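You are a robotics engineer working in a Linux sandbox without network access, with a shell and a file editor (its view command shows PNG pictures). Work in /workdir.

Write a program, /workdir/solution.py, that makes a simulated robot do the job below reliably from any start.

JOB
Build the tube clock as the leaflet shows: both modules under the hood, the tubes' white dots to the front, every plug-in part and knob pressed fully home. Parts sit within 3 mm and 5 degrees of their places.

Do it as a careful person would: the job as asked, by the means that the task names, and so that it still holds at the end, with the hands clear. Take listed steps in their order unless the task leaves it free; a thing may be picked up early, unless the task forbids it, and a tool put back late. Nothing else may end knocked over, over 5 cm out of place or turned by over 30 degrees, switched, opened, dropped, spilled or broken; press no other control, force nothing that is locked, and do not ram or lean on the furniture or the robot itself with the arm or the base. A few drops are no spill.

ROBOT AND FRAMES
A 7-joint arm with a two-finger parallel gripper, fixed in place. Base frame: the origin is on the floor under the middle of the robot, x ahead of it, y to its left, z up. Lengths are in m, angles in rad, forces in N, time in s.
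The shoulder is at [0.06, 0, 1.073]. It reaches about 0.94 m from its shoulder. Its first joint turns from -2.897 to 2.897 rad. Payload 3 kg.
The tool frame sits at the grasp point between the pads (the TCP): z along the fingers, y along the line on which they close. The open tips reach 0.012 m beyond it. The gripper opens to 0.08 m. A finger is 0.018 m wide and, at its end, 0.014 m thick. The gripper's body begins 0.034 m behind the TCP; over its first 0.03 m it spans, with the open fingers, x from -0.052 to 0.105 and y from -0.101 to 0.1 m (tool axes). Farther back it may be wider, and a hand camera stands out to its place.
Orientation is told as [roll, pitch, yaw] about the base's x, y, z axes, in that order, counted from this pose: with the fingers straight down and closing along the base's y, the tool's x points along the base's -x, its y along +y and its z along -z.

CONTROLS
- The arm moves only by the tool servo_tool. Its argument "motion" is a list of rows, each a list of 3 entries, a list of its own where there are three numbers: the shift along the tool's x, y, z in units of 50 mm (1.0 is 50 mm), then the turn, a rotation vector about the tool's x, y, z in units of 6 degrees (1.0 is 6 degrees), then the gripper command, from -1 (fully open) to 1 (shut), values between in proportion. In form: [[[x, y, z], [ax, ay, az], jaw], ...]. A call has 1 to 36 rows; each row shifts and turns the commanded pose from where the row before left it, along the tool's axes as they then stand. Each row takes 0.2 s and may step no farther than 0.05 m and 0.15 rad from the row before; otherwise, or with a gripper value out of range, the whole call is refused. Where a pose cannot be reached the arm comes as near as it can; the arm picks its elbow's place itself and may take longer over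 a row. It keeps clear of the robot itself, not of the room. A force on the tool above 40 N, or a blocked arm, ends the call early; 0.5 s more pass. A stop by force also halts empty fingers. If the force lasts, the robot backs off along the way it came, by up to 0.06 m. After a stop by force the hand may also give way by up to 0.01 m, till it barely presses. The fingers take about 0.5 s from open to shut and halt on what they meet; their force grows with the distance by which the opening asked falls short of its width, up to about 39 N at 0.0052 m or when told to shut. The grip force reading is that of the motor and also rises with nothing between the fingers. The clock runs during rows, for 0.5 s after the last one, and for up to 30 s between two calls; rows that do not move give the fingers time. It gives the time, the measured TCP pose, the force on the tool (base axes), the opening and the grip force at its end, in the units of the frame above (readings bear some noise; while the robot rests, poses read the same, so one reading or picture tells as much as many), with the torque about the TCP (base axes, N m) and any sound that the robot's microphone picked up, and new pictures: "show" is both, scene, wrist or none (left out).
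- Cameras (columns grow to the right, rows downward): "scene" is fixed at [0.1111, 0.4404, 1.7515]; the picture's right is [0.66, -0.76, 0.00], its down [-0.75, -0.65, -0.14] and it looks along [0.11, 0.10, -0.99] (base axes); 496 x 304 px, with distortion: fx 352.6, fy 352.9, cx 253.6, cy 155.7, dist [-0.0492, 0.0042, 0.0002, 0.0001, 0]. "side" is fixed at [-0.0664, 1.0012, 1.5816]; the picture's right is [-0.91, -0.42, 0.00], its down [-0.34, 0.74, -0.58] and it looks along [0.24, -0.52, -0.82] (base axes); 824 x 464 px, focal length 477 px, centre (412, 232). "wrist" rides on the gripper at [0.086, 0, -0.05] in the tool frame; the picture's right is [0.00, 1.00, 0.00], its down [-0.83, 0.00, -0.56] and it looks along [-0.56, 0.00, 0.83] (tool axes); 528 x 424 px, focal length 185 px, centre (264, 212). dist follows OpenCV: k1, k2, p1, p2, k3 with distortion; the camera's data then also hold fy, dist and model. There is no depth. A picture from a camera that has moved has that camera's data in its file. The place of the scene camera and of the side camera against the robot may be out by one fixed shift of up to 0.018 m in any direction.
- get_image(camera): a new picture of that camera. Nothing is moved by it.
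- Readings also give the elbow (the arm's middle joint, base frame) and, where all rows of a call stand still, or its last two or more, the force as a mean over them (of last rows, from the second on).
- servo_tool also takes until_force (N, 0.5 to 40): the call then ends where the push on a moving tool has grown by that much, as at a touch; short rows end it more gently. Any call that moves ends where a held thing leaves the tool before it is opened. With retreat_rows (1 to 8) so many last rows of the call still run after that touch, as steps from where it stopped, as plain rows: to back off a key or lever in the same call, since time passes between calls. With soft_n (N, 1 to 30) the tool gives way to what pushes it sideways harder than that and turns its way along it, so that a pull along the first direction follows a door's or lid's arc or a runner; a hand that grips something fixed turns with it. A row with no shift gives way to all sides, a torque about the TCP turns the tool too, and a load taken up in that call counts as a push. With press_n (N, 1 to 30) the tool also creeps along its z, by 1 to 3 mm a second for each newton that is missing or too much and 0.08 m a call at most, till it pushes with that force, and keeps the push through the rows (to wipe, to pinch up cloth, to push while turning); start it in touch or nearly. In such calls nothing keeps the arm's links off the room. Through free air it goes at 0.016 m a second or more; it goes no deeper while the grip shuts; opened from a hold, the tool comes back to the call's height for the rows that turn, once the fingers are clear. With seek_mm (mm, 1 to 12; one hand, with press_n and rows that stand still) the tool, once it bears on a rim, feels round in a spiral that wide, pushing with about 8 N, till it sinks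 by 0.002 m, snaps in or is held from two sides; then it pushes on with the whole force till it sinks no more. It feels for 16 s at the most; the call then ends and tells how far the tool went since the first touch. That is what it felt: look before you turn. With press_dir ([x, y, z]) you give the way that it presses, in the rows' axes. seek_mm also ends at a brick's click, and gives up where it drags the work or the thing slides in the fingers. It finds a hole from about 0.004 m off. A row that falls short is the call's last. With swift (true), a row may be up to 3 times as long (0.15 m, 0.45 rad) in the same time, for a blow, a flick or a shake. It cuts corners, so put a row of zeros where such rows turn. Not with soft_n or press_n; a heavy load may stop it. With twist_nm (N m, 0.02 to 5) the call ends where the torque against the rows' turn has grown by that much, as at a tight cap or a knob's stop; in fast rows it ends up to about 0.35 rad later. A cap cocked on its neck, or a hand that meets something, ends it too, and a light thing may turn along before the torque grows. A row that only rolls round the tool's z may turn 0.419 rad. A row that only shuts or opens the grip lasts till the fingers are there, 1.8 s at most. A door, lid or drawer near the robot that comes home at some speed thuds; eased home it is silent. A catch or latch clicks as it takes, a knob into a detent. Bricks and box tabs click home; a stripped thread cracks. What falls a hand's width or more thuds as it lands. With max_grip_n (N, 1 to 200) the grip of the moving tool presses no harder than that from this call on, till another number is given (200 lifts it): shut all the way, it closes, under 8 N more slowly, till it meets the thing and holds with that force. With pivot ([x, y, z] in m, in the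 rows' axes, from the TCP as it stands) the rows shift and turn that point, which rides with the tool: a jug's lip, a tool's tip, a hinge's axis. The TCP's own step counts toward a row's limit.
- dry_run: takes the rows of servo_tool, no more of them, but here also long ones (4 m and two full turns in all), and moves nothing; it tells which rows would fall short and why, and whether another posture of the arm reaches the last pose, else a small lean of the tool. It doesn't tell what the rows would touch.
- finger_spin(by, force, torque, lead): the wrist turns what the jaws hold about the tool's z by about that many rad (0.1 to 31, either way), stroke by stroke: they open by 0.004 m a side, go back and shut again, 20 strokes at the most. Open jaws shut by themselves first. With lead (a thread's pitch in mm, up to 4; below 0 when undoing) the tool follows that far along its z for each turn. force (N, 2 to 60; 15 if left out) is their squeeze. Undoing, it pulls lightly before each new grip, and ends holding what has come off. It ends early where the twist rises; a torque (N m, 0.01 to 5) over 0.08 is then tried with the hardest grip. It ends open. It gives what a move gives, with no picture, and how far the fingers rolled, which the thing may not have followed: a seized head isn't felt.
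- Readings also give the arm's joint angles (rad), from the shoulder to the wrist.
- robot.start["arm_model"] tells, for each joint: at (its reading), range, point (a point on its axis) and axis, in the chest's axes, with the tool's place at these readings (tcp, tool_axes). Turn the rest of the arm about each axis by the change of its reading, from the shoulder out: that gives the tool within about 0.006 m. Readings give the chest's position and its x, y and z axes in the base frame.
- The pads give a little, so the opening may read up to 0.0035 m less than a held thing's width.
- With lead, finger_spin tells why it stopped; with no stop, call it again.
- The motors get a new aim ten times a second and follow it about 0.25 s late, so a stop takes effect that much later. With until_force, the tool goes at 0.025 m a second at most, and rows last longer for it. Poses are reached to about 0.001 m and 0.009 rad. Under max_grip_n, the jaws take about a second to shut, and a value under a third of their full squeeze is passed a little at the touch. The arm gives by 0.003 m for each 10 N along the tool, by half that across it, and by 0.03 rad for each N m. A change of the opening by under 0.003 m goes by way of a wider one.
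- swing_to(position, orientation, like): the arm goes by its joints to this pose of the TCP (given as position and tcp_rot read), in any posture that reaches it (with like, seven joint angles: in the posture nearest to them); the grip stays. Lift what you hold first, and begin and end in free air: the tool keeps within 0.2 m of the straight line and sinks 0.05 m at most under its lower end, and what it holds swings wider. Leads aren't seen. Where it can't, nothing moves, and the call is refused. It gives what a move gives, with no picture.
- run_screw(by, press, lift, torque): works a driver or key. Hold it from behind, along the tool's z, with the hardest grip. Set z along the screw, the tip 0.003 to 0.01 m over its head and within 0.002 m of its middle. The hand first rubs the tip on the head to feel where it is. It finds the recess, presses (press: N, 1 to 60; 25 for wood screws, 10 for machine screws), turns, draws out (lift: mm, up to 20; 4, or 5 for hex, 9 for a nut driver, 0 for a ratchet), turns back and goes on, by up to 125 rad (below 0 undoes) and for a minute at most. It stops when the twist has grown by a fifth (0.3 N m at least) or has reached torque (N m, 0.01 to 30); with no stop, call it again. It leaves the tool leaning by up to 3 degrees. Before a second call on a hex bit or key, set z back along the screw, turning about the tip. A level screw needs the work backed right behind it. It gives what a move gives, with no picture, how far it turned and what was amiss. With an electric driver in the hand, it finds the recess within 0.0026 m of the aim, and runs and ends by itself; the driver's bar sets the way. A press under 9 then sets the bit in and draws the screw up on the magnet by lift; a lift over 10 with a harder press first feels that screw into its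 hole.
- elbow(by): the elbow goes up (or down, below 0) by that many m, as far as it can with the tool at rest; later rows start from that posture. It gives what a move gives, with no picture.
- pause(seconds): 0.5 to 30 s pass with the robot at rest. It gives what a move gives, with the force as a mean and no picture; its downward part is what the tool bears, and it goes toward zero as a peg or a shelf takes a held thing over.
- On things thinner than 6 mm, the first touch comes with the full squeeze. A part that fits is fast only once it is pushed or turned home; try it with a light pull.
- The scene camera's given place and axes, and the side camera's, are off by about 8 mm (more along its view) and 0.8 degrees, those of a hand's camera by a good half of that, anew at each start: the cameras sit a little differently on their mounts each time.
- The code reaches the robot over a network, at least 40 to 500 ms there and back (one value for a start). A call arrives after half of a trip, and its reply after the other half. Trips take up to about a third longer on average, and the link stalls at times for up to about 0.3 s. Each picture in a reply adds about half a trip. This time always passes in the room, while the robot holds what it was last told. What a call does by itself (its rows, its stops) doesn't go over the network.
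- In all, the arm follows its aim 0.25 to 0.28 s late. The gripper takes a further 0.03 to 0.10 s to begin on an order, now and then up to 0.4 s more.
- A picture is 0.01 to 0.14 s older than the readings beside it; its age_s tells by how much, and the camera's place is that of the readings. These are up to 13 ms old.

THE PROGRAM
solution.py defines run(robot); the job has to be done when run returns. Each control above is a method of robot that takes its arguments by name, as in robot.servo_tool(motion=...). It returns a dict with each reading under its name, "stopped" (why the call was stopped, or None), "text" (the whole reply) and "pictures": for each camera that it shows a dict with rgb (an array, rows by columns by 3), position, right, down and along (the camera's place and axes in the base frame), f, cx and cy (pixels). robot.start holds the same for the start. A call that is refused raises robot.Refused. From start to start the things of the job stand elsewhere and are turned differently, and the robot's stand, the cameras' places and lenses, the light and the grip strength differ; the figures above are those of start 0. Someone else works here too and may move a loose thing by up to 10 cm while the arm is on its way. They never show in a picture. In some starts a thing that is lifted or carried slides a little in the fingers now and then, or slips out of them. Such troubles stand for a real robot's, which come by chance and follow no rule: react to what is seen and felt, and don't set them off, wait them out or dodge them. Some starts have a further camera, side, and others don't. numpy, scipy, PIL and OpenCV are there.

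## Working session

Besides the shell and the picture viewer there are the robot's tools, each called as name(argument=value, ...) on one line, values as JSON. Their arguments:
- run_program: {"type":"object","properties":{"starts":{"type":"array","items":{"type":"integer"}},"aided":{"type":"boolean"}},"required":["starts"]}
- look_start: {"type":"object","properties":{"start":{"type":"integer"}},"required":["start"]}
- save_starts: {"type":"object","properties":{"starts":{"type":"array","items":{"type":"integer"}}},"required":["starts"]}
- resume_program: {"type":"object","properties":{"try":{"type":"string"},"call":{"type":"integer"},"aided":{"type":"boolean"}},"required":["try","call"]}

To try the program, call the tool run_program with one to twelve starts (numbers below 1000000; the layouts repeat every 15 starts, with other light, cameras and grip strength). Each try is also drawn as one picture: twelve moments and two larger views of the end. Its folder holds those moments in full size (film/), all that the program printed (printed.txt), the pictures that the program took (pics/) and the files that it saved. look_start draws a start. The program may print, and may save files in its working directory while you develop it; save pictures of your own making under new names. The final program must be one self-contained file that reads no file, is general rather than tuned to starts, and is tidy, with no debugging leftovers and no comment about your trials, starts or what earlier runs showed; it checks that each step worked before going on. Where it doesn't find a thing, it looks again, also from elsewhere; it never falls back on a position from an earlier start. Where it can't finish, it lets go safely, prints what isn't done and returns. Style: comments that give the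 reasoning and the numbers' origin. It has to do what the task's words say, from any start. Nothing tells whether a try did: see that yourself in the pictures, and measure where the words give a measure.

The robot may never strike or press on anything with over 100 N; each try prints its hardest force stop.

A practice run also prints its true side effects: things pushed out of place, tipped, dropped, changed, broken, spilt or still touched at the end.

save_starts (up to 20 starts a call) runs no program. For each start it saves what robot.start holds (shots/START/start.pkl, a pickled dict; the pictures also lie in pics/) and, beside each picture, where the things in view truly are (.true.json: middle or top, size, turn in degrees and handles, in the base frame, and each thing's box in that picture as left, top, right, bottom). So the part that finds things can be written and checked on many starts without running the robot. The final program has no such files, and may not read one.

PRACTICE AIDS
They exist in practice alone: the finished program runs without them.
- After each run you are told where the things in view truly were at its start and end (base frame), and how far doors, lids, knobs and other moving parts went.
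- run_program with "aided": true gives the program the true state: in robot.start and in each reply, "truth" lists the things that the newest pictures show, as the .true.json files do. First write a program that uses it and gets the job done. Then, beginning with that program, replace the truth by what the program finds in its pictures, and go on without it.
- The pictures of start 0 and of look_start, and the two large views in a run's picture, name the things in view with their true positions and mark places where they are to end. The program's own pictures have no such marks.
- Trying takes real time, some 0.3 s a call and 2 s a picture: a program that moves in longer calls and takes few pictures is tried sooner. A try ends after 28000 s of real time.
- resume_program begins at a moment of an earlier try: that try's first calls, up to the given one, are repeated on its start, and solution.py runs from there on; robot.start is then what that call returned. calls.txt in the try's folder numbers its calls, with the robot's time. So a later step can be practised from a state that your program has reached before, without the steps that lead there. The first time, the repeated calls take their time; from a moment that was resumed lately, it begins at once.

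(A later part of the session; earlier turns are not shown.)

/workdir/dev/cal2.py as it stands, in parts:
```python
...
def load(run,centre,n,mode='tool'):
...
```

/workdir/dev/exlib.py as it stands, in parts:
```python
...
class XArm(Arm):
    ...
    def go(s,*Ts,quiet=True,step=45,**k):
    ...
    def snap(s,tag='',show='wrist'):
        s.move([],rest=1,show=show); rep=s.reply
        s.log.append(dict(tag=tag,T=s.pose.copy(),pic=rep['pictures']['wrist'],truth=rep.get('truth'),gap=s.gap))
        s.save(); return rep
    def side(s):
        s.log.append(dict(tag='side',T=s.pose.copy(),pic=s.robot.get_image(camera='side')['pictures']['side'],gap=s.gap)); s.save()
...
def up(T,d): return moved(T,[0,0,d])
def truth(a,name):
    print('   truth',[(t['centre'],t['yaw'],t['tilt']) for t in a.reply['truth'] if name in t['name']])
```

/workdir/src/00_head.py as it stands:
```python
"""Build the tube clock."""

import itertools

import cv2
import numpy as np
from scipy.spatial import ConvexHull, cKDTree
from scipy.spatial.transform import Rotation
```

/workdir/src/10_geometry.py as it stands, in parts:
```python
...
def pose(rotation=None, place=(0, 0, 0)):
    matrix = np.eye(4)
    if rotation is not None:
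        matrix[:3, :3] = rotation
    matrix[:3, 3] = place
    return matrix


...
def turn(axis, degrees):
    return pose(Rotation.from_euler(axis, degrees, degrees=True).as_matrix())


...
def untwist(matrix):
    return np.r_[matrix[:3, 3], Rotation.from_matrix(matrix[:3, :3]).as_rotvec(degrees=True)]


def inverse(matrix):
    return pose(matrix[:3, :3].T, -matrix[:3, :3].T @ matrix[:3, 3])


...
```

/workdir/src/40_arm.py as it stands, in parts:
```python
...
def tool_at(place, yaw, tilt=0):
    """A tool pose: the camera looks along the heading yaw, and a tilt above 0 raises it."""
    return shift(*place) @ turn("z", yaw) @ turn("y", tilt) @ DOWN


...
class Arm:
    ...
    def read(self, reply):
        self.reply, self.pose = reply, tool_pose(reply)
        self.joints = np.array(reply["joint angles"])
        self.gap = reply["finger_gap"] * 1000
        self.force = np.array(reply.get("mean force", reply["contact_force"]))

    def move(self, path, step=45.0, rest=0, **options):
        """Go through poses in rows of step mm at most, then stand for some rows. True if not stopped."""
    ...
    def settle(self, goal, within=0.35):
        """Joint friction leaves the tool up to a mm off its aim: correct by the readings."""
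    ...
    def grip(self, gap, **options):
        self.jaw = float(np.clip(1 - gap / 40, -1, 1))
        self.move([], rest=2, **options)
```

```bash
cd /workdir && cat dev/core.py dev/cal2.py dev/dims.py dev/exlib.py dev/ex5.py dev/pr.sh dev/mont.py summ.py
```

```text
import pickle,sys,glob,time,json
sys.path.insert(0,'/workdir/dev')
from mont import mont
for _f in sorted(glob.glob('/workdir/src/*.py')): exec(compile(open(_f).read(),_f,'exec'))
np.set_printoptions(precision=2,suppress=True,linewidth=160)
def overlay(view,things,subjects,centre,r,s,reach=2,gain=1.0):
    c=np.round(view.project(np.array(centre,float))).astype(int) if len(centre)==3 else np.array(centre)
    rx,ry=(r,r) if np.isscalar(r) else r
    A=np.array([[s,0,-(c[0]-rx)*s],[0,s,-(c[1]-ry)*s]],float)
    im=cv2.warpAffine(np.clip(view.rgb/view.gain*gain,0,255).astype(np.uint8),A,(int(2*rx*s),int(2*ry*s)),flags=cv2.INTER_CUBIC)
    for t in subjects:
        e=Edges(view,t,things,reach)
        if not len(e.points): continue
        m=e.misfit()
        for p,w,d in zip(e.pixels,e.weight,m):
            q=A@np.r_[p,1]; cv2.circle(im,(int(q[0]*16),int(q[1]*16)),int(16*max(.6,s/5)),(0,255,0) if w>0 and abs(d)<.7 else (255,0,0),-1,cv2.LINE_AA,4)
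    return im[::-1,::-1].copy()
def ortho(view,M,us,vs,z,s,plane='uv'):
    U,V=np.meshgrid(np.arange(us[0],us[1],1/s),np.arange(vs[1],vs[0],-1/s))
    P=np.dstack([U,V,0*U+z]) if plane=='uv' else np.dstack([U,0*U+z,V]) if plane=='uz' else np.dstack([0*U+z,U,V])
    px=view.project(apply(M,P)).astype('f4')
    im=np.clip(cv2.remap(view.rgb,px[...,0],px[...,1],cv2.INTER_CUBIC)/view.gain,0,255).astype(np.uint8)
    for u in range(int(np.ceil(us[0]/10))*10,int(us[1]),10):
        x=int(round((u-us[0])*s)); cv2.line(im,(x,0),(x,5),(255,255,0)); cv2.putText(im,str(u),(x-8,16),0,.33,(255,255,0))
    for v in range(int(np.ceil(vs[0]/10))*10,int(vs[1]),10):
        y=int(round((vs[1]-v)*s)); cv2.line(im,(0,y),(5,y),(255,255,0)); cv2.putText(im,str(v),(7,y+3),0,.33,(255,255,0))
    return im
from core import *
MOUNT=pose(np.array([[0,1,0],[-0.827,0,-0.562],[-0.562,0,0.827]]).T,(86,0,-50.8)); u_,_,v_=np.linalg.svd(MOUNT[:3,:3]); MOUNT[:3,:3]=u_@v_
def load(run,centre,n,mode='tool'):
    L=pickle.load(open(run,'rb'))
    V=[View(l['pic']) for l in L]
    for v,l in zip(V,L):
        v.tool=l['T'] if 'T' in l else pose(l['R'],l['p']*1000)
        if l['tag'] not in('side','under') and mode=='tool': v.given=v.tool@MOUNT
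    M0=pose(place=centre)@turn('z',-45)
    mat,hood,table=Thing(MAT,M0),Thing(HOOD,M0@shift(0,-70,0)),Thing(TABLE,M0)
    things=[table,mat,hood]
    for v in V: v.balance(things)
    def place(x):
        for v,l in zip(V,L):
            if l['tag']!='side': v.pose=v.given@twist(x[:6])
        mat.pose=table.pose=M0@twist([x[6],x[7],x[8],x[13],x[14],x[9]])
        hood.pose=mat.pose@twist([x[10],x[11]-70,0,0,0,x[12]])
    x,q=adjust(V[:n],[mat,hood],things,place,[5]*3+[1]*3+[2,2,2,1,1,1,1,.2,.2],[10,6,3,2,2])
    e=np.concatenate([(lambda E:E.misfit()[E.weight>0])(Edges(v,hood,things,2)) for v in V[:n]])
    print(mode,x,round(q,3),np.median(np.abs(e)).round(3))
    return L,V,things
if __name__=='__main__':
    load('runs/007_start1/log.pkl',(318.2,417.2,750),9,'cam')
    L,V,things=load('runs/007_start1/log.pkl',(318.2,417.2,750),9)
    L0,V0,th0=load('runs/003_start1/log.pkl',(318.2,417.2,750),11,'cam')
    M=things[2].pose@shift(0,70,0); Mb=th0[2].pose@shift(0,70,0)
    ims=[ortho(V0[13],Mb@shift(300,70,0),(-20,20),(-5,75),0,6,'uz'),ortho(V0[15],Mb@shift(-296,15,0),(-20,20),(-5,75),0,6,'uz')]
    c=apply(inverse(M),[153,400,757]); P=M@shift(c[0],c[1],0)@turn('z',165)
    ims.append(ortho(V[21],P,(-20,20),(-40,40),7,6))
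    ims.append(np.vstack([ortho(V[23],M@shift(225,-86,0),(-20,20),(-20,20),23,6),ortho(V[23],M@shift(225,-86,0),(-20,20),(-20,20),11.6,6)]))
    ims.append(np.vstack([ortho(V[26],M@shift(-225,-86,0),(-20,20),(-20,20),22,6),ortho(V[26],M@shift(-225,-86,0),(-20,20),(-20,20),11.6,6)]))
    ims.append(np.vstack([overlay(V[i],things,[],apply(M,[225,-86,12]),40,3) for i in (22,25)]))
    ims.append(np.vstack([overlay(V[i],things,[],apply(M,[-225,-86,12]),40,3) for i in (27,29)]))
    mont(ims,7)
    mont([np.clip(V[i].rgb[190:]/V[i].gain,0,255).astype('u1') for i in (18,20)],2,1.5,'pics/b.png')
from cal2 import *
from scipy.optimize import least_squares
def keyed(back,front,d,z,paint,at=(0,0)):
    return Solid([(at[0]+s*w/2,at[1]+y,h) for w,y in((back,d/2),(front,-d/2)) for s in(-1,1) for h in z],paint)
def base(P):
    S=[box(P['wl'],P['ww'],(0,P['wh']),'wood'),box(P['pl'],P['pw'],(P['wh'],P['ph']),'circuit')]
    for s in(-1,1):
        for u in(P['t1'],P['t2']): S+=[box(about(s*u,P['sw']),P['sd'],(P['ph'],P['sh']),'black')]
        S+=[box(about(s*P['mu'],P['mw']),P['md'],(P['ph'],P['mh']),'blue' if s<0 else 'purple')]
        S+=[box(about(s*P['ku'],P['bw']),P['bw'],(P['ph'],P['bh']),'steel'),rod(P['kr'],P['bh'],P['kh'],'steel',(s*P['ku'],0),12)]
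        S+=[box(about(s*P['cu'],P['cw']),about(P['cv'],P['cd']),(P['ph'],P['ch']),'black')]
    return S+[box(P['lw'],P['ld'],(P['ph'],P['lh']),'black')]
BP=dict(wl=344,ww=90,wh=22,pl=304,pw=46,ph=23.6,t1=34,t2=72,sw=19,sd=11,sh=54,mu=112,mw=21,md=11,mh=32,ku=143,bw=12,bh=30,kr=3,kh=65,cu=52,cw=18,cv=15,cd=7,ch=26,lw=10,ld=8,lh=54)
def hood(P):
    return [box(P['l'],P['w'],(0,P['h']),'cream')]+[box(about(s*u,P['a']),P['b'],(31,P['h']+.02),'hole') for s in(-1,1) for u in(P['t1'],P['t2'])]+[box(P['c'],P['d'],(31,P['h']+.02),'hole')]+[rod(P['r'],31,P['h']+.02,'hole',(s*P['ku'],0),12) for s in(-1,1)]
HP=dict(l=320,w=58,h=32,a=19.6,b=11.6,t1=34,t2=72,c=11,d=9.5,r=3.7,ku=144)
def blue(P):
    return [box(P['w'],(P['f'],P['b']),(8,P['t']),'blue'),box(P['bw'],(P['bf'],P['bb']),(P['t'],P['h']),'blue'),box(P['yw'],(P['bf']-.2,P['bb']+.2),(P['t'],P['h']+.2),'yellow'),box(P['sw'],(P['sf'],P['sb']),(9,P['t']+.1),'white'),box(P['hw'],about(P['hv'],P['hd']),(-2,8),'black')]
UP_=dict(w=26,f=-18,b=18,t=9.6,bw=24,bf=-8,bb=16,h=21,yw=11,sw=24,sf=-16.5,sb=-12.5,hw=21,hv=0,hd=11)
def purple(P):
    return [box(P['w'],(P['f'],P['b']),(8,P['t']),'purple'),rod(P['r'],P['t'],P['h'],'purple',(0,P['v'])),rod(P['r2'],P['t'],P['h2'],'white',(0,P['v'])),box(P['sw'],(P['sf'],P['sb']),(9,P['t']+.1),'white'),box(P['hw'],about(P['hv'],P['hd']),(-2,8),'black')]
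PP=dict(w=26,f=-18,b=18,t=9.6,r=12,h=18,v=4,r2=10,h2=20,sw=24,sf=-16.5,sb=-12.5,hw=21,hv=0,hd=11)
def tube(P):
    return [keyed(P['pb'],P['pf'],P['pd'],(P['p0'],8),'black'),lathe([(P['r'],P['z0']),(P['r'],P['z1']),(P['r2'],P['z2'])],'brown'),rod(P['ra'],P['a0'],P['a1'],'anode'),rod(P['rm'],P['a1'],P['a1']+.6,'mica'),box(P['dw'],(-P['dr'],-11),(P['d0'],P['d1']),'white')]
TP=dict(pb=14,pf=10,pd=6,p0=0,r=12,z0=8,z1=17,r2=10.3,z2=19,ra=8,a0=25,a1=55,rm=8.3,dw=5,dr=12.5,d0=10,d1=15)
def lamp(P):
    return [box(P['pw'],P['pd'],(P['p0'],8),'black'),lathe([(P['r'],P['z0']),(P['r'],P['z1']),(P['r2'],P['z2'])],'brown'),ball(P['rb'],P['b1'],'orange'),ball(P['rb'],P['b2'],'orange')]
LP=dict(pw=6,pd=4,p0=0,r=8,z0=8,z1=17,r2=6.5,z2=19,rb=3.2,b1=33,b2=46)
def knob(P): return [lathe([(P['r'],0),(P['r'],P['z1']),(P['r2'],P['h'])],'brass')]
KP=dict(r=10,z1=15,r2=9,h=16)
def holder(P): return [box(P['w'],P['d'],(0,P['h']),'black')]
def fit(build,P,insts,sig=1.0):
    """insts: (pose, views, other things, pose spread)"""
    keys=list(P); n=len(keys); x=np.zeros(n+6*len(insts))
    spread=np.r_[[sig]*n,np.concatenate([i[3] for i in insts])]
    par=lambda x:{k:P[k]+d for k,d in zip(keys,x)}
    for reach in(5,3,2,2,2):
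        K=Kind('x',build(par(x))); G=[]; off=np.cumsum([0]+[len(s.points) for s in K.looks.solids])
        allE=np.vstack([s.edges[:,:2]+o for s,o in zip(K.looks.solids,off)])
        for j,(T,views,others,_) in enumerate(insts):
            t=Thing(K,T@twist(x[n+6*j:n+6*j+6]))
            for v in views:
                e=Edges(v,t,others+[t],reach)
                if not len(e.points): continue
                a,b=K.looks.ends[:,0],K.looks.ends[:,1]; d=b-a
                s=np.clip(((e.points[:,None]-a)*d).sum(2)/(d*d).sum(1),0,1)
                dist=np.linalg.norm(a+s[...,None]*d-e.points[:,None],axis=2)+1e3*(K.looks.owner!=e.owner[:,None]); k=dist.argmin(1)
                G.append((j,v,e,allE[k],s[np.arange(len(k)),k][:,None]))
        def res(x):
            pts=np.vstack([s.points for s in build(par(x))]); r=[]
            for j,v,e,ij,s in G:
                X=pts[ij[:,0]]*(1-s)+pts[ij[:,1]]*s
                r.append(((v.project(apply(insts[j][0]@twist(x[n+6*j:n+6*j+6]),X))-e.target)*e.across).sum(1)*e.weight/2)
            return np.r_[np.concatenate(r),x/spread]
        r=least_squares(res,x,loss='cauchy',f_scale=reach/3,max_nfev=8,diff_step=None); x=r.x
    sd=np.sqrt(np.diag(np.linalg.pinv(r.jac.T@r.jac)))
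    print(build.__name__,' '.join(f'{k}={v:.1f}'+('?' if s>.3 else '') for (k,v),s in zip(par(x).items(),sd)),'| poses',x[n:].reshape(-1,6).round(1).tolist())
    return Kind('x',build(par(x))),[T@twist(x[n+6*j:n+6*j+6]) for j,(T,*_) in enumerate(insts)]
L,V,th=load('runs/007_start1/log.pkl',(318.2,417.2,750),9); M=th[1].pose
L0,V0,th0=load('runs/004_start0/log.pkl',(247.49,558.6,750),10); M0=th0[1].pose
L3,V3,th3=load('runs/003_start1/log.pkl',(318.2,417.2,750),11); M3=th3[1].pose
FL=[.5,.5,.01,.01,.01,.3]; FX=[.01]*6
fit(hood,HP,[(th[2].pose,V[:9],th[:2],FL),(th0[2].pose,V0[:10],th0[:2],FL)])
K,(B,B0)=fit(base,BP,[(M@shift(0,60,0),V[:13],th,FL),(M0@shift(0,60,0),V0[:10],th0,FL)]); th.append(Thing(K,B)); th0.append(Thing(K,B0))
ims=[]
K,(T,)=fit(blue,UP_,[(M@shift(225,-86,2),V[22:26],th,[1,.01,.01,.01,.01,1])],1.5); t=Thing(K,T); ims+=[overlay(V[i],th+[t],[t],T[:3,3]+[0,0,10],40,3.3) for i in(22,23)]
K,(T,)=fit(purple,PP,[(M@shift(-225,-86,2),V[26:30],th,[1,.01,.01,.01,.01,1])],1.5); t=Thing(K,T); ims+=[overlay(V[i],th+[t],[t],T[:3,3]+[0,0,10],40,3.3) for i in(27,29)]
lying=M0@shift(304,9,11)@turn('z',-1)@turn('x',93)@turn('z',90)@shift(0,0,-34)
K,Ts=fit(tube,TP,[(M@shift(300,70,2),V[30:33],th,FL),(M3@shift(300,70,2),[V3[13]],th3,FL),(M3@shift(230,70,2),[V3[13]],th3,FL),(lying,V0[16:20],th0,[2,2,2,4,4,10])],1.5)
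t=Thing(K,Ts[0]); ims+=[overlay(V[30],th+[t],[t],Ts[0][:3,3]+[0,0,35],66,2)]
t=Thing(K,Ts[3]); ims+=[overlay(V0[18],th0+[t],[t],apply(Ts[3],[0,0,30]),66,2)]
K,Ts=fit(lamp,LP,[(M0@shift(-388,-61,-10)@turn('z',25),V0[12:15],th0,[1,1,.3,.01,.01,1]),(M@shift(-296,15,0)@turn('z',-44),V[17:19],th,[1,1,.01,.01,.01,1]),(M3@shift(-296,15,0)@turn('z',-44),[V3[15]],th3,[1,1,.01,.01,.01,1])],1.5)
t=Thing(K,Ts[0]); ims+=[overlay(V0[i],th0+[t],[t],Ts[0][:3,3]+[0,0,28],66,2) for i in(12,14)]
K,Ts=fit(knob,KP,[(M0@shift(282,-4,0),V0[16:20],th0,[2,2,.01,.01,.01,.01]),(M0@shift(-316,-10,0),V0[20:22],th0,[2,2,.01,.01,.01,.01])])
fit(holder,dict(w=19,d=11,h=10),[(M0@shift(300,70,0),V0[15:20],th0,[1,1,.01,.01,.01,.1])])
fit(holder,dict(w=10,d=8,h=10),[(M@shift(-229,-6,0),[V[13],V[26],V[27],V[28],V[29]],th,[3,3,.01,.01,.01,.1])])
mont(ims,4)
import pickle
class XArm(Arm):
    def __init__(s,robot):
        super().__init__(robot); s.log=[]; s.klog=[]
    def go(s,*Ts,quiet=True,step=45,**k):
        path=[];last=s.aim;q=s.joints
        for T in Ts:
            for r in (0,1,-1):
                leg=glide(last,T,r); qs=s.kinematics.follow(q,leg)
                if qs is not None: break
            else:
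                print('UNREACHABLE',untwist(T).round(0),q.round(2)); return False
            path+=leg; last=T; q=qs[-1]
        q0=s.joints
        ok=s.move(path,step=step,**k)
        s.klog.append((q0,path,q,s.joints,s.pose,ok))
        if not quiet or not ok: s.say(T)
        return ok
    def say(s,T,tag=''):
        e=untwist(inverse(T)@s.pose); r=s.reply
        extra=[l for l in r['text'].split('\n') if l.split(':')[0] not in ('time_s','position','tcp_rot','contact_force','torque','finger_gap','gripper_force','joint angles','elbow','chest position','chest axes',"joints allow a turn about the tool's z of",'stops so far')]
        print(tag,e.round(1),'F',r['contact_force'],'t',r['time_s'],[x for x in extra if 'mean force' not in x])
    def snap(s,tag='',show='wrist'):
        s.move([],rest=1,show=show); rep=s.reply
        s.log.append(dict(tag=tag,T=s.pose.copy(),pic=rep['pictures']['wrist'],truth=rep.get('truth'),gap=s.gap))
        s.save(); return rep
    def side(s):
        s.log.append(dict(tag='side',T=s.pose.copy(),pic=s.robot.get_image(camera='side')['pictures']['side'],gap=s.gap)); s.save()
    def save(s): pickle.dump(s.log,open('log.pkl','wb')); pickle.dump(s.klog,open('klog.pkl','wb'))
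def bench(robot):
    h=[t for t in robot.start['truth'] if t['name']=='clock hood'][0]
    c=np.round(np.array(h['centre'][:2])*1000/35.355)*0+np.array(h['centre'][:2])*1000
    M=pose(place=[c[0],c[1],750])@turn('z',h['yaw'])@shift(0,70,0)
    # tool at (u,v,z); yaw 0: camera at the front; tilt>0 lifts the camera
    def tool(u,v,z,yaw=0,tilt=0): return M@tool_at((u,v,z),90+yaw,tilt)
    def eye(u,v,z,yaw=0,tilt=0): return tool(u,v,z,yaw,tilt)@shift(-86,0,50)
    return M,tool,eye
def up(T,d): return moved(T,[0,0,d])
def truth(a,name):
    print('   truth',[(t['centre'],t['yaw'],t['tilt']) for t in a.reply['truth'] if name in t['name']])
def run(robot):
    a=XArm(robot); M=pose(place=(318.2,417.2,750))@turn('z',-45)
    def tool(u,v,z,yaw=0,tilt=0): return M@tool_at((u,v,z),90+yaw,tilt)
    def here(): return untwist(inverse(M)@a.pose)[:3].round(1)
    def pick(T,gap,n=200):
        a.jaw=1-gap/40
        a.go(up(T,130),up(T,25)); a.settle(up(T,25)); a.go(T,step=10); a.settle(T); a.grip(0,max_grip_n=n); print('gap',round(a.gap,1),here())
        a.go(up(a.aim,15),step=3); a.go(up(T,130)); a.snap('held')
    def put(T,depth,name,gap,seek=0,off=(0,0),soft=None,ns=(10,14,20)):
        print('==',name,seek,off,soft)
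        A=moved(T,M[:3,:3]@[off[0],off[1],depth+3])
        a.go(up(T,100),up(A,12)); a.go(A,step=5); a.settle(A); a.snap('above')
        a.move([up(A,-depth-4)],step=2,until_force=3); a.say(T,'touch')
        if seek:
            a.move([],rest=2,press_n=10,seek_mm=seek); a.say(T,'seek')
        for n in ns:
            a.move([],rest=6,press_n=n,**({'soft_n':soft} if soft else {})); a.say(T,f'press {n}'); 
        a.read(robot.pause(seconds=1)); print('  after pause',a.force,here())
        a.aim=a.pose; a.move([up(a.aim,max(0,a.force[2])*0.3)],step=2,rest=2);  print('  unloaded',a.force,here())
        a.aim=a.pose
        a.grip(gap); a.go(up(a.pose,90)); a.snap('placed'); truth(a,name)
    pick(tool(225,-80,26.5,90),45); put(tool(-112,65,49.5,90),8,'blue',45,soft=2)
    pick(tool(-225,-81,26.5,90),45); put(tool(112,64,49.5,90),8,'purple',45,seek=3,off=(1.5,1.5))
    pick(tool(0,-70,24,90),80); put(tool(0,60,46,90),14,'hood',80,soft=2,ns=(4,8))
    pick(tool(-296,15,42,46),35); put(tool(0,60,89,90),8,'lamp',35,soft=2)
    pick(tool(-230,70,47,90),40); put(tool(-34,60,92,90),8,'tube',40,soft=2,off=(1,1))
    pick(tool(-300,70,47,90),40); put(tool(-72,60,92,90),8,'tube',40,seek=4,off=(-2,2),soft=2)
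    pick(tool(230,70,47,90),40); put(tool(34,60,92,90),8,'tube',40,off=(0,-1))
    pick(tool(270,-21,14,90),40); put(tool(144,60,70,90),11,'knob',40,soft=2)
    pick(tool(-300,-21,14,90),40); put(tool(-144,60,70,90),11,'knob',40,seek=3,off=(1.5,-1.5),soft=2)
    truth(a,'base')
#!/bin/bash
d=$(ls -d runs/*/ | tail -1); sed -e 's/the force on the tool changed by as much as was asked; the commanded pose now lies on the row.s line, as far along as the tool got/TOUCH/' -e "s/'mean force: /'mF/" -e 's/  */ /g' $d/printed.txt | cut -c1-${1:-230}
import pickle,sys,numpy as np,cv2
def mont(ims,cols,scale=1,name='pics/a.png'):
    ims=[cv2.resize(i,None,fx=scale,fy=scale,interpolation=cv2.INTER_CUBIC) if scale!=1 else i for i in ims]
    h=max(i.shape[0] for i in ims); w=max(i.shape[1] for i in ims)
    rows=(len(ims)+cols-1)//cols
    W=np.zeros((rows*h,cols*w,3),np.uint8)
    for k,i in enumerate(ims): W[k//cols*h:k//cols*h+i.shape[0],k%cols*w:k%cols*w+i.shape[1]]=i
    cv2.imwrite(name,W[...,::-1])
if __name__=='__main__':
    L=pickle.load(open(sys.argv[1],'rb'))
    mont([L[int(i)]['pic']['rgb'] for i in sys.argv[4:]],int(sys.argv[2]),float(sys.argv[3]))
import pickle,json,sys,glob,numpy as np,os
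for i in map(int,sys.argv[1:]):
    s=pickle.load(open(f'shots/{i}/start.pkl','rb'))
    seen={}
    for f in sorted(glob.glob(f'shots/{i}/pics/*.true.json')):
        for t in json.load(open(f))['things']:
            seen[(t['name'],tuple(t['centre']))]=t
    h=[t for t in seen.values() if t['name']=='clock hood'][0]
    a=np.radians(h['yaw']); R=np.array([[np.cos(a),np.sin(a)],[-np.sin(a),np.cos(a)]])
    o=np.array(h['centre'][:2])+R.T@[0,0.07]
    out=[]
    for k,t in sorted(seen.items()):
        if t['name'] in('clock hood','clock base','clock board'): continue
        p=R@(np.array(t['centre'][:2])-o)*1000
        if t['yaw']==-45 and t['tilt']==0 and i!=1: continue
        out.append(f"{t['name'].split()[0]}({p[0]:.0f},{p[1]:.0f},{t['centre'][2]*1000-750:.0f} y{t['yaw']+45:.0f} t{t['tilt']})")
    print(i,i%15,o.round(3),h['yaw'],len(s['pictures']),s['position'],' '.join(out))
```

View /workdir/start0/pics/000_scene.png

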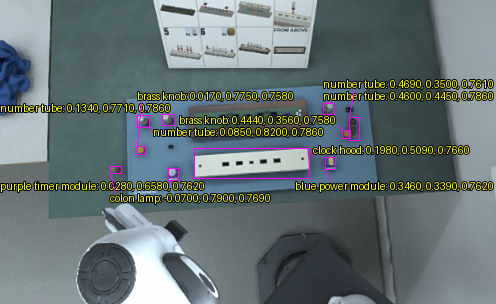

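View /workdir/start0/pics/000_side.png

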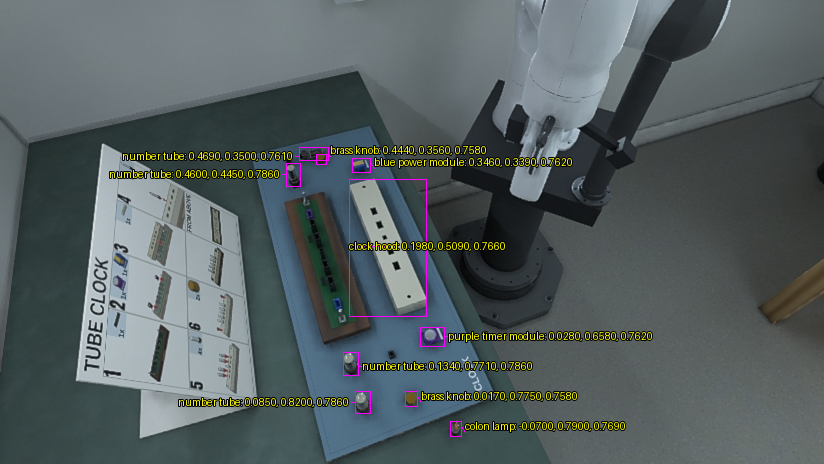

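```bash
cd /workdir && python3 summ.py 0 1 2 3 4 5 6 7 8 9 10 11 12 13 14; python3 -c "
import json
d=json.load(open('shots/0/pics/'+[f for f in __import__('os').listdir('shots/0/pics') if 'side' in f and 'true' in f][0]))
print(json.dumps(d)[:3500])"
```

```text
0 0 [0.247 0.558] -45.0 3 [-0.0492, 0.4977, 1.0929] brass(-316,-10,8 y18 t0) brass(282,-4,8 y-58 t0) colon(-388,-61,19 y25 t0) number(304,9,11 y199 t93)
1 1 [0.318 0.417] -45.0 3 [0.373, 0.4157, 1.0398] blue(225,-86,12 y0 t0) brass(-300,-21,8 y0 t0) brass(270,-21,8 y0 t0) clock(118,325,123 y10 t0) colon(-296,15,29 y-44 t0) number(-300,70,36 y0 t0) number(-230,69,36 y0 t0) number(230,69,36 y0 t0) number(300,70,36 y0 t0) purple(-225,-86,12 y0 t0)
2 2 [0.247 0.558] -45.0 3 [0.3481, 0.4384, 1.098] brass(-317,-30,8 y-24 t0) brass(256,-22,8 y115 t0) colon(-110,146,29 y-131 t0)
3 3 [0.318 0.417] -45.0 3 [0.2318, 0.476, 1.0573] brass(283,-5,8 y92 t0) colon(42,134,29 y-108 t0) number(-294,88,34 y-123 t0) number(-247,88,34 y63 t0) number(290,88,34 y165 t0)
4 4 [0.282 0.523] -45.0 3 [0.1032, 0.4366, 1.0205] blue(208,-73,10 y92 t30) brass(254,0,8 y40 t0) colon(-258,17,29 y53 t0) number(187,64,24 y200 t58) number(256,131,11 y76 t93) purple(-222,-54,10 y52 t30)
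5 5 [0.318 0.558] -45.0 3 [-0.0991, 0.4199, 1.0331] brass(255,-28,8 y43 t0) colon(-266,-142,29 y-82 t0) number(293,124,11 y10 t93)
6 6 [0.247 0.558] -45.0 3 [0.3585, 0.327, 1.0428] brass(252,-6,8 y173 t0) colon(-48,129,29 y-120 t0) number(-212,87,34 y116 t0)
7 7 [0.282 0.381] -45.0 3 [0.2321, 0.3363, 1.0021] brass(-314,-25,8 y31 t0) clock(66,342,123 y1 t0) colon(-105,144,29 y51 t0)
8 8 [0.212 0.523] -45.0 3 [0.0781, 0.5074, 1.0461] blue(233,-65,10 y-104 t30) brass(-305,-13,8 y9 t0) colon(-194,3,29 y186 t0) number(-298,129,11 y-9 t93) purple(-243,-57,10 y-38 t30)
9 9 [0.318 0.487] -45.0 3 [-0.1135, 0.4697, 1.0954] blue(208,-52,10 y-5 t30) colon(-43,-137,29 y-108 t0) purple(-208,-74,11 y70 t9)
10 10 [0.318 0.487] -45.0 3 [0.2084, 0.3325, 1.0731] brass(258,-31,8 y-48 t0) colon(-301,-69,29 y-18 t0) number(281,16,11 y-16 t93)
11 11 [0.282 0.593] -45.0 3 [-0.0129, 0.4611, 1.0484] colon(-289,-75,29 y-84 t0)
12 12 [0.318 0.417] -45.0 3 [0.4017, 0.2719, 1.0266] colon(-52,-127,29 y-44 t0) number(250,89,11 y71 t93) purple(-240,-65,10 y-122 t0)
13 13 [0.388 0.487] -45.0 3 [0.2186, 0.5035, 1.0603] blue(238,-89,13 y88 t8) colon(-173,-11,29 y83 t0) number(-250,102,11 y-58 t93)
14 14 [0.212 0.452] -45.0 3 [0.3569, 0.4309, 1.058] clock(40,330,123 y-8 t0) colon(-272,129,29 y49 t0) number(319,13,11 y13 t93)
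{"time_s": 0.0, "things": [{"name": "clock hood", "centre": [0.198, 0.509, 0.766], "size": [0.32, 0.058, 0.032], "yaw": -45.0, "tilt": 0, "foot_top_z": [0.75, 0.782], "box": [349, 179, 426, 316]}, {"name": "blue power module", "centre": [0.346, 0.339, 0.762], "size": [0.026, 0.036, 0.021], "yaw": -45.0, "tilt": 0, "foot_top_z": [0.752, 0.773], "box": [352, 158, 370, 172]}, {"name": "purple timer module", "centre": [0.028, 0.658, 0.762], "size": [0.026, 0.036, 0.02], "yaw": -45.0, "tilt": 0, "foot_top_z": [0.752, 0.772], "box": [420, 327, 444, 346]}, {"name": "number tube", "centre": [0.085, 0.82, 0.786], "size": [0.024, 0.024, 0.068], "yaw": -45.0, "tilt": 0, "foot_top_z": [0.752, 0.82], "box": [355, 391, 370, 413]}, {"name": "number tube", "centre": [0.134, 0.771, 0.786], "size": [0.024, 0.024, 0.068], "yaw": -45.0, "tilt": 0, "foot_top_z": [0.752, 0.82], "box": [343, 352, 358, 375]}, {"name": "number tube", "centre": [0.46, 0.445, 0.786], "size": [0.024, 0.024, 0.068], "yaw": -45.0, "tilt": 0, "foot_top_z": [0.752, 0.82], "box": [286, 163, 300, 186]}, {"name": "number tube", "centre": [0.469, 0.35, 0.761], "size": [0.024, 0.024, 0.068], "yaw": 154.0, "tilt": 93, "foot_top_z": [0.745, 0.776], "box": [299, 147, 328, 160]}, {"name": "colon lamp", "centre": [-0.07, 0.79, 0.769], "size": [0.016, 0.016, 0.058], "yaw": -20.0, "tilt": 0, "foot_top_z": [0.74, 0.798], "box": [450, 421, 461, 436]}, {"name": "brass knob", "centre": [0.017, 0.775, 0.758], "size": [0.021, 0.02, 0.016], "yaw": -27.0, "tilt": 0, "foot_top_z": [0.75, 0.766], "box": [405, 391, 417, 406]}, {"name": "brass knob", "centre": [0.444, 0.356, 0.758], "size": [0.021, 0.02, 0.016], "yaw": -103.0, "tilt": 0, "foot_top_z": [0.75, 0.766], "box": [316, 154, 326, 164]}]}
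```

```bash
cd /workdir && cat > dev/ex6.py <<'EOF'
def run(robot):
    a=XArm(robot); M=pose(place=(318.2,417.2,750))@turn('z',-45)
    def tool(u,v,z,yaw=0,tilt=0): return M@tool_at((u,v,z),90+yaw,tilt)
    def here(): return untwist(inverse(M)@a.pose)[:3].round(1)
    def brief(T,tag):
        r=a.reply; e=untwist(inverse(T)@a.pose)
        print('  ',tag,e.round(1),'F',a.force.round(1),'T',r['torque'],r.get('heard'),(r['stopped'] or '')[:70],r['time_s'])
    def pick(T,gap,n=200):
        a.jaw=1-gap/40
        a.go(up(T,130),up(T,25)); a.settle(up(T,25)); a.go(T,step=10); a.settle(T); a.grip(0,max_grip_n=n); print('gap',round(a.gap,1),here())
        a.go(up(a.aim,15),step=3); a.go(up(T,130)); a.snap('held')
    def touch(T,depth,yaw):
        A=up(T,depth+3)@turn('z',yaw)
        a.go(up(A,90),up(A,12)); a.go(A,step=5); a.settle(A); a.snap('above')
        a.move([up(A,-depth-4)],step=2,until_force=3); brief(T,'touch')
    def finish(T,name,gap,ns=(10,20),pull=0):
        for n in ns:
            a.move([],rest=6,press_n=n,soft_n=2); brief(T,f'press {n}')
        a.aim=a.pose; a.move([up(a.aim,max(0,a.force[2])*0.2)],step=2,rest=2); brief(T,'unload')
        a.move([up(a.aim,max(0,a.force[2])*0.3)],step=2,rest=2); brief(T,'unload')
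        for i in range(pull):
            a.move([up(a.aim,0.6)],rest=3); brief(T,'pull')
        if pull: a.move([up(a.aim,-0.6*pull)],rest=3); brief(T,'back')
        a.grip(gap); a.go(up(a.pose,90)); a.snap('placed'); truth(a,name)
    pick(tool(225,-80,26.5,90),45); T=tool(-112,65,49.5,90); print('blue yaw 4'); touch(T,8,4); finish(T,'blue',45,pull=4)
    pick(tool(-225,-81,26.5,90),45); T=tool(112,64,49.5,90); print('purple yaw 8'); touch(T,8,8); finish(T,'purple',45,ns=(5,10,10,20))
    pick(tool(0,-70,24,90),80); T=tool(0,60,46,90); print('hood yaw .4'); touch(T,22,.4); finish(T,'hood',80,ns=(4,8,8))
    print('lamp, 130 deg off')
    pick(tool(-296,15,42,46),35); T=tool(0,60,88,90); touch(T,8,-130)
    for i in range(14):
        a.move([a.aim@turn('z',4*k) for k in (1,2,3)],press_n=4,twist_nm=.08); brief(T,'turn'); 
        a.aim=a.pose
        if here()[2]<92: break
    finish(T,'lamp',35)
    pick(tool(-230,70,47,90),40); T=tool(-34,60,91,90); print('tube yaw 5'); touch(T,8,5); finish(T,'tube',40,ns=(5,10,20),pull=8)
    pick(tool(-300,70,47,90),40); T=tool(-72,60,91,90); print('tube yaw 10'); touch(T,8,-10); finish(T,'tube',40,ns=(5,10,10,20))
    pick(tool(270,-21,14,53),40); T=tool(144,60,70,90); print('knob yaw 37'); touch(T,11,0); finish(T,'knob',40)
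    # the hand's outline, by gentle touches on the free mat
    a.grip(30)
    corners=np.array([(x,y,z) for x in(-52,105) for y in(-101,101) for z in(-34,-64)]+[(x,y,12) for x in(-9,9) for y in(-29,29)])
    def probe(T,tag):
        low=(corners@T[:3,:3].T)[:,2].min()
        T=T.copy(); T[2,3]=750-low+4
        if not a.go(up(T,80),T): return
        a.move([up(T,-60)],step=4,until_force=3); F=a.force; tq=np.array(a.reply['torque'])
        print('probe',tag,'tcp z',here()[2],'down in tool',(-a.pose[2,:3]).round(3),'F',F,'T tool',(a.pose[:3,:3].T@tq).round(2),(a.reply['stopped'] or '')[:30])
        a.side(); a.aim=a.pose; a.move([up(a.aim,80)])
    for t in (-15,-25,-35,-50): probe(tool(0,-30,0,0,t),f'tilt {t}')
    for r in (15,25,35): probe(tool(-20,-80,0,0,0)@turn('x',r),f'roll {r}')
    a.go(tool(0,-60,200,90))
    for t in (30,40,50,60,75): probe(tool(0,-60,0,180,t),f'tilt {t}')
EOF
cat src/00_head.py src/10_geometry.py src/40_arm.py dev/exlib.py dev/ex6.py > solution.py; python3 -c "
exec(open('/workdir/solution.py').read())
np.set_printoptions(precision=2,suppress=True)
for yaw,t in((0,-25),(180,40)):
    T=tool_at((0,0,0),90+yaw,t); print(yaw,t,'approach',T[:3,2],'camera side',T[:3,0])
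"
```

```text
0 -25 approach [ 0.    0.42 -0.91] camera side [-0.   -0.91 -0.42]
180 40 approach [ 0.    0.64 -0.77] camera side [0.   0.77 0.64]
```

run_program(starts=[1], aided=true)

```text
start 1: the program ran to its end; ended at 337 s after 242 calls; force stops 2, the hardest at 40 N; side effects: none; picture: runs/010_start1/film.png
truly, at the start (base frame, m): clock hood middle [0.269, 0.368, 0.766], turned -45.0 degrees; blue power module middle [0.417, 0.198, 0.762], turned -45.0 degrees; purple timer module middle [0.099, 0.516, 0.762], turned -45.0 degrees; number tube middle [0.156, 0.679, 0.786], turned -45.0 degrees; number tube middle [0.205, 0.629, 0.786], turned -45.0 degrees; number tube middle [0.53, 0.304, 0.786], turned -45.0 degrees; number tube middle [0.58, 0.255, 0.786], turned -45.0 degrees; colon lamp middle [0.12, 0.637, 0.779], turned -89.0 degrees; brass knob middle [0.092, 0.615, 0.758], turned -45.0 degrees; brass knob middle [0.495, 0.212, 0.758], turned -45.0 degrees; clock base middle [0.361, 0.46, 0.783], turned -45.0 degrees; clock board middle [0.318, 0.417, 0.75], turned -45.0 degrees; clock leaflet middle [0.632, 0.564, 0.873], turned -35.0 degrees
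truly, at the end (base frame, m): clock hood middle [0.36, 0.459, 0.788], turned -45.0 degrees; number tube middle [0.307, 0.509, 0.838], turned -35.0 degrees; number tube middle [0.335, 0.482, 0.833], turned -47.0 degrees; number tube middle [0.53, 0.304, 0.786], turned -45.0 degrees; number tube middle [0.58, 0.255, 0.786], turned -45.0 degrees; colon lamp middle [0.359, 0.458, 0.828], turned -50.0 degrees; brass knob middle [0.092, 0.615, 0.758], turned -45.0 degrees; brass knob middle [0.462, 0.357, 0.814], turned -8.0 degrees; clock board middle [0.318, 0.417, 0.75], turned -45.0 degrees; clock base middle [0.359, 0.458, 0.783], turned -45.0 degrees; clock leaflet middle [0.632, 0.564, 0.873], turned -35.0 degrees
] F [-0.6  1.  12.3] T [0.01, -0.03, -0.08] None  264.1
   unload [  0.2   2.5  -6.4   0.7  -0.2 -10. ] F [-0.7  1.5  7.3] T [0.07, 0.0, -0.08] None  265.5
   truth [([0.307, 0.509, 0.838], -35.0, 2), ([0.335, 0.482, 0.833], -47.0, 0), ([0.53, 0.304, 0.786], -45.0, 0), ([0.58, 0.254, 0.786], -45.0, 0)]
gap 19.5 [269.8 -21.   14.3]
knob yaw 37
   touch [ 0.  -0.2 -9.5 -0.4  0.1  0.1] F [-0.1 -0.2  0.1] T [0.0, -0.03, -0.03] None stopped in row 4: the force on the tool changed by as much as was aske 294.0
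   press 10 [ 0.2  0.5 -0.1 -0.2 -0.   0.1] F [-1.9 -2.   6.1] T [0.0, -0.01, 0.04] snap  295.9
   press 20 [ 0.2  0.6 -0.1  0.1  0.   0. ] F [-1.9 -1.6 17.6] T [-0.01, 0.05, -0.01] None  297.8
   unload [ 0.2  0.7 -0.1  0.3  0.   0. ] F [ 1.9  2.8 10.1] T [-0.01, -0.02, -0.01] None  299.2
   unload [ 0.2  0.7 -0.1  0.2  0.   0. ] F [2.3 2.5 4.1] T [0.05, -0.06, -0.01] None  300.7
   truth [([0.092, 0.615, 0.758], -45.0, 0), ([0.462, 0.357, 0.814], -8.0, 0)]
 [4.5 0.4 2.2 0.3 0.4 0.1] F [-0.4, -0.4, -1.0] t 309.9 ['stopped in row 16: the force on the tool passed its limit at 40 N (the readings are from after the stop); the commanded pose is now the measured one']
probe tilt -25 tcp z 15.0 down in tool [ 0.422 -0.     0.906] F [ 1.3  0.1 -0.5] T tool [0.01 0.04 0.03] stopped in row 3: the force on
UNREACHABLE [297. 396. 786. -56. 136.  18.] [ 1.68  0.27 -0.51  2.8   0.25 -0.48  0.18]
UNREACHABLE [297. 396. 893. -50. 122.  24.] [ 1.59  0.26 -0.46  2.75  0.18 -0.25  0.2 ]
probe roll 15 tcp z 19.5 down in tool [0.004 0.256 0.967] F [-2.   0.2  3.4] T tool [-0.11  0.06 -0.  ] stopped in row 3: the force on
probe roll 25 tcp z 23.8 down in tool [-0.005  0.422  0.906] F [-0.7 -1.   2.6] T tool [-0.08  0.01 -0.04] stopped in row 3: the force on
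probe roll 35 tcp z 27.0 down in tool [0.002 0.574 0.819] F [-1.1 -0.3  1.9] T tool [-0.02  0.03 -0.04] stopped in row 4: the force on
UNREACHABLE [276. 375. 950. 166. -69.   0.] [ 2.57  0.6  -1.22  2.48  0.06  0.77  0.48]
probe tilt 30 tcp z 15.2 down in tool [-0.499 -0.002  0.866] F [ 0.2 -1.   0.7] T tool [0.02 0.01 0.01] stopped in row 3: the force on
UNREACHABLE [ 276.  375.  769. -144.  -60.  -53.] [ 2.62  0.74 -1.21  2.58  2.61  0.29  1.46]
UNREACHABLE [ 276.  375.  852. -137.  -57.  -64.] [ 2.4   0.52 -1.04  2.53  2.28  0.13  1.62]
UNREACHABLE [ 276.  375.  862. -129.  -53.  -74.] [ 2.4   0.52 -1.04  2.53  2.28  0.13  1.62]
UNREACHABLE [ 276.  375.  875. -115.  -48.  -89.] [ 2.4   0.52 -1.04  2.53  2.28  0.13  1.62]
```

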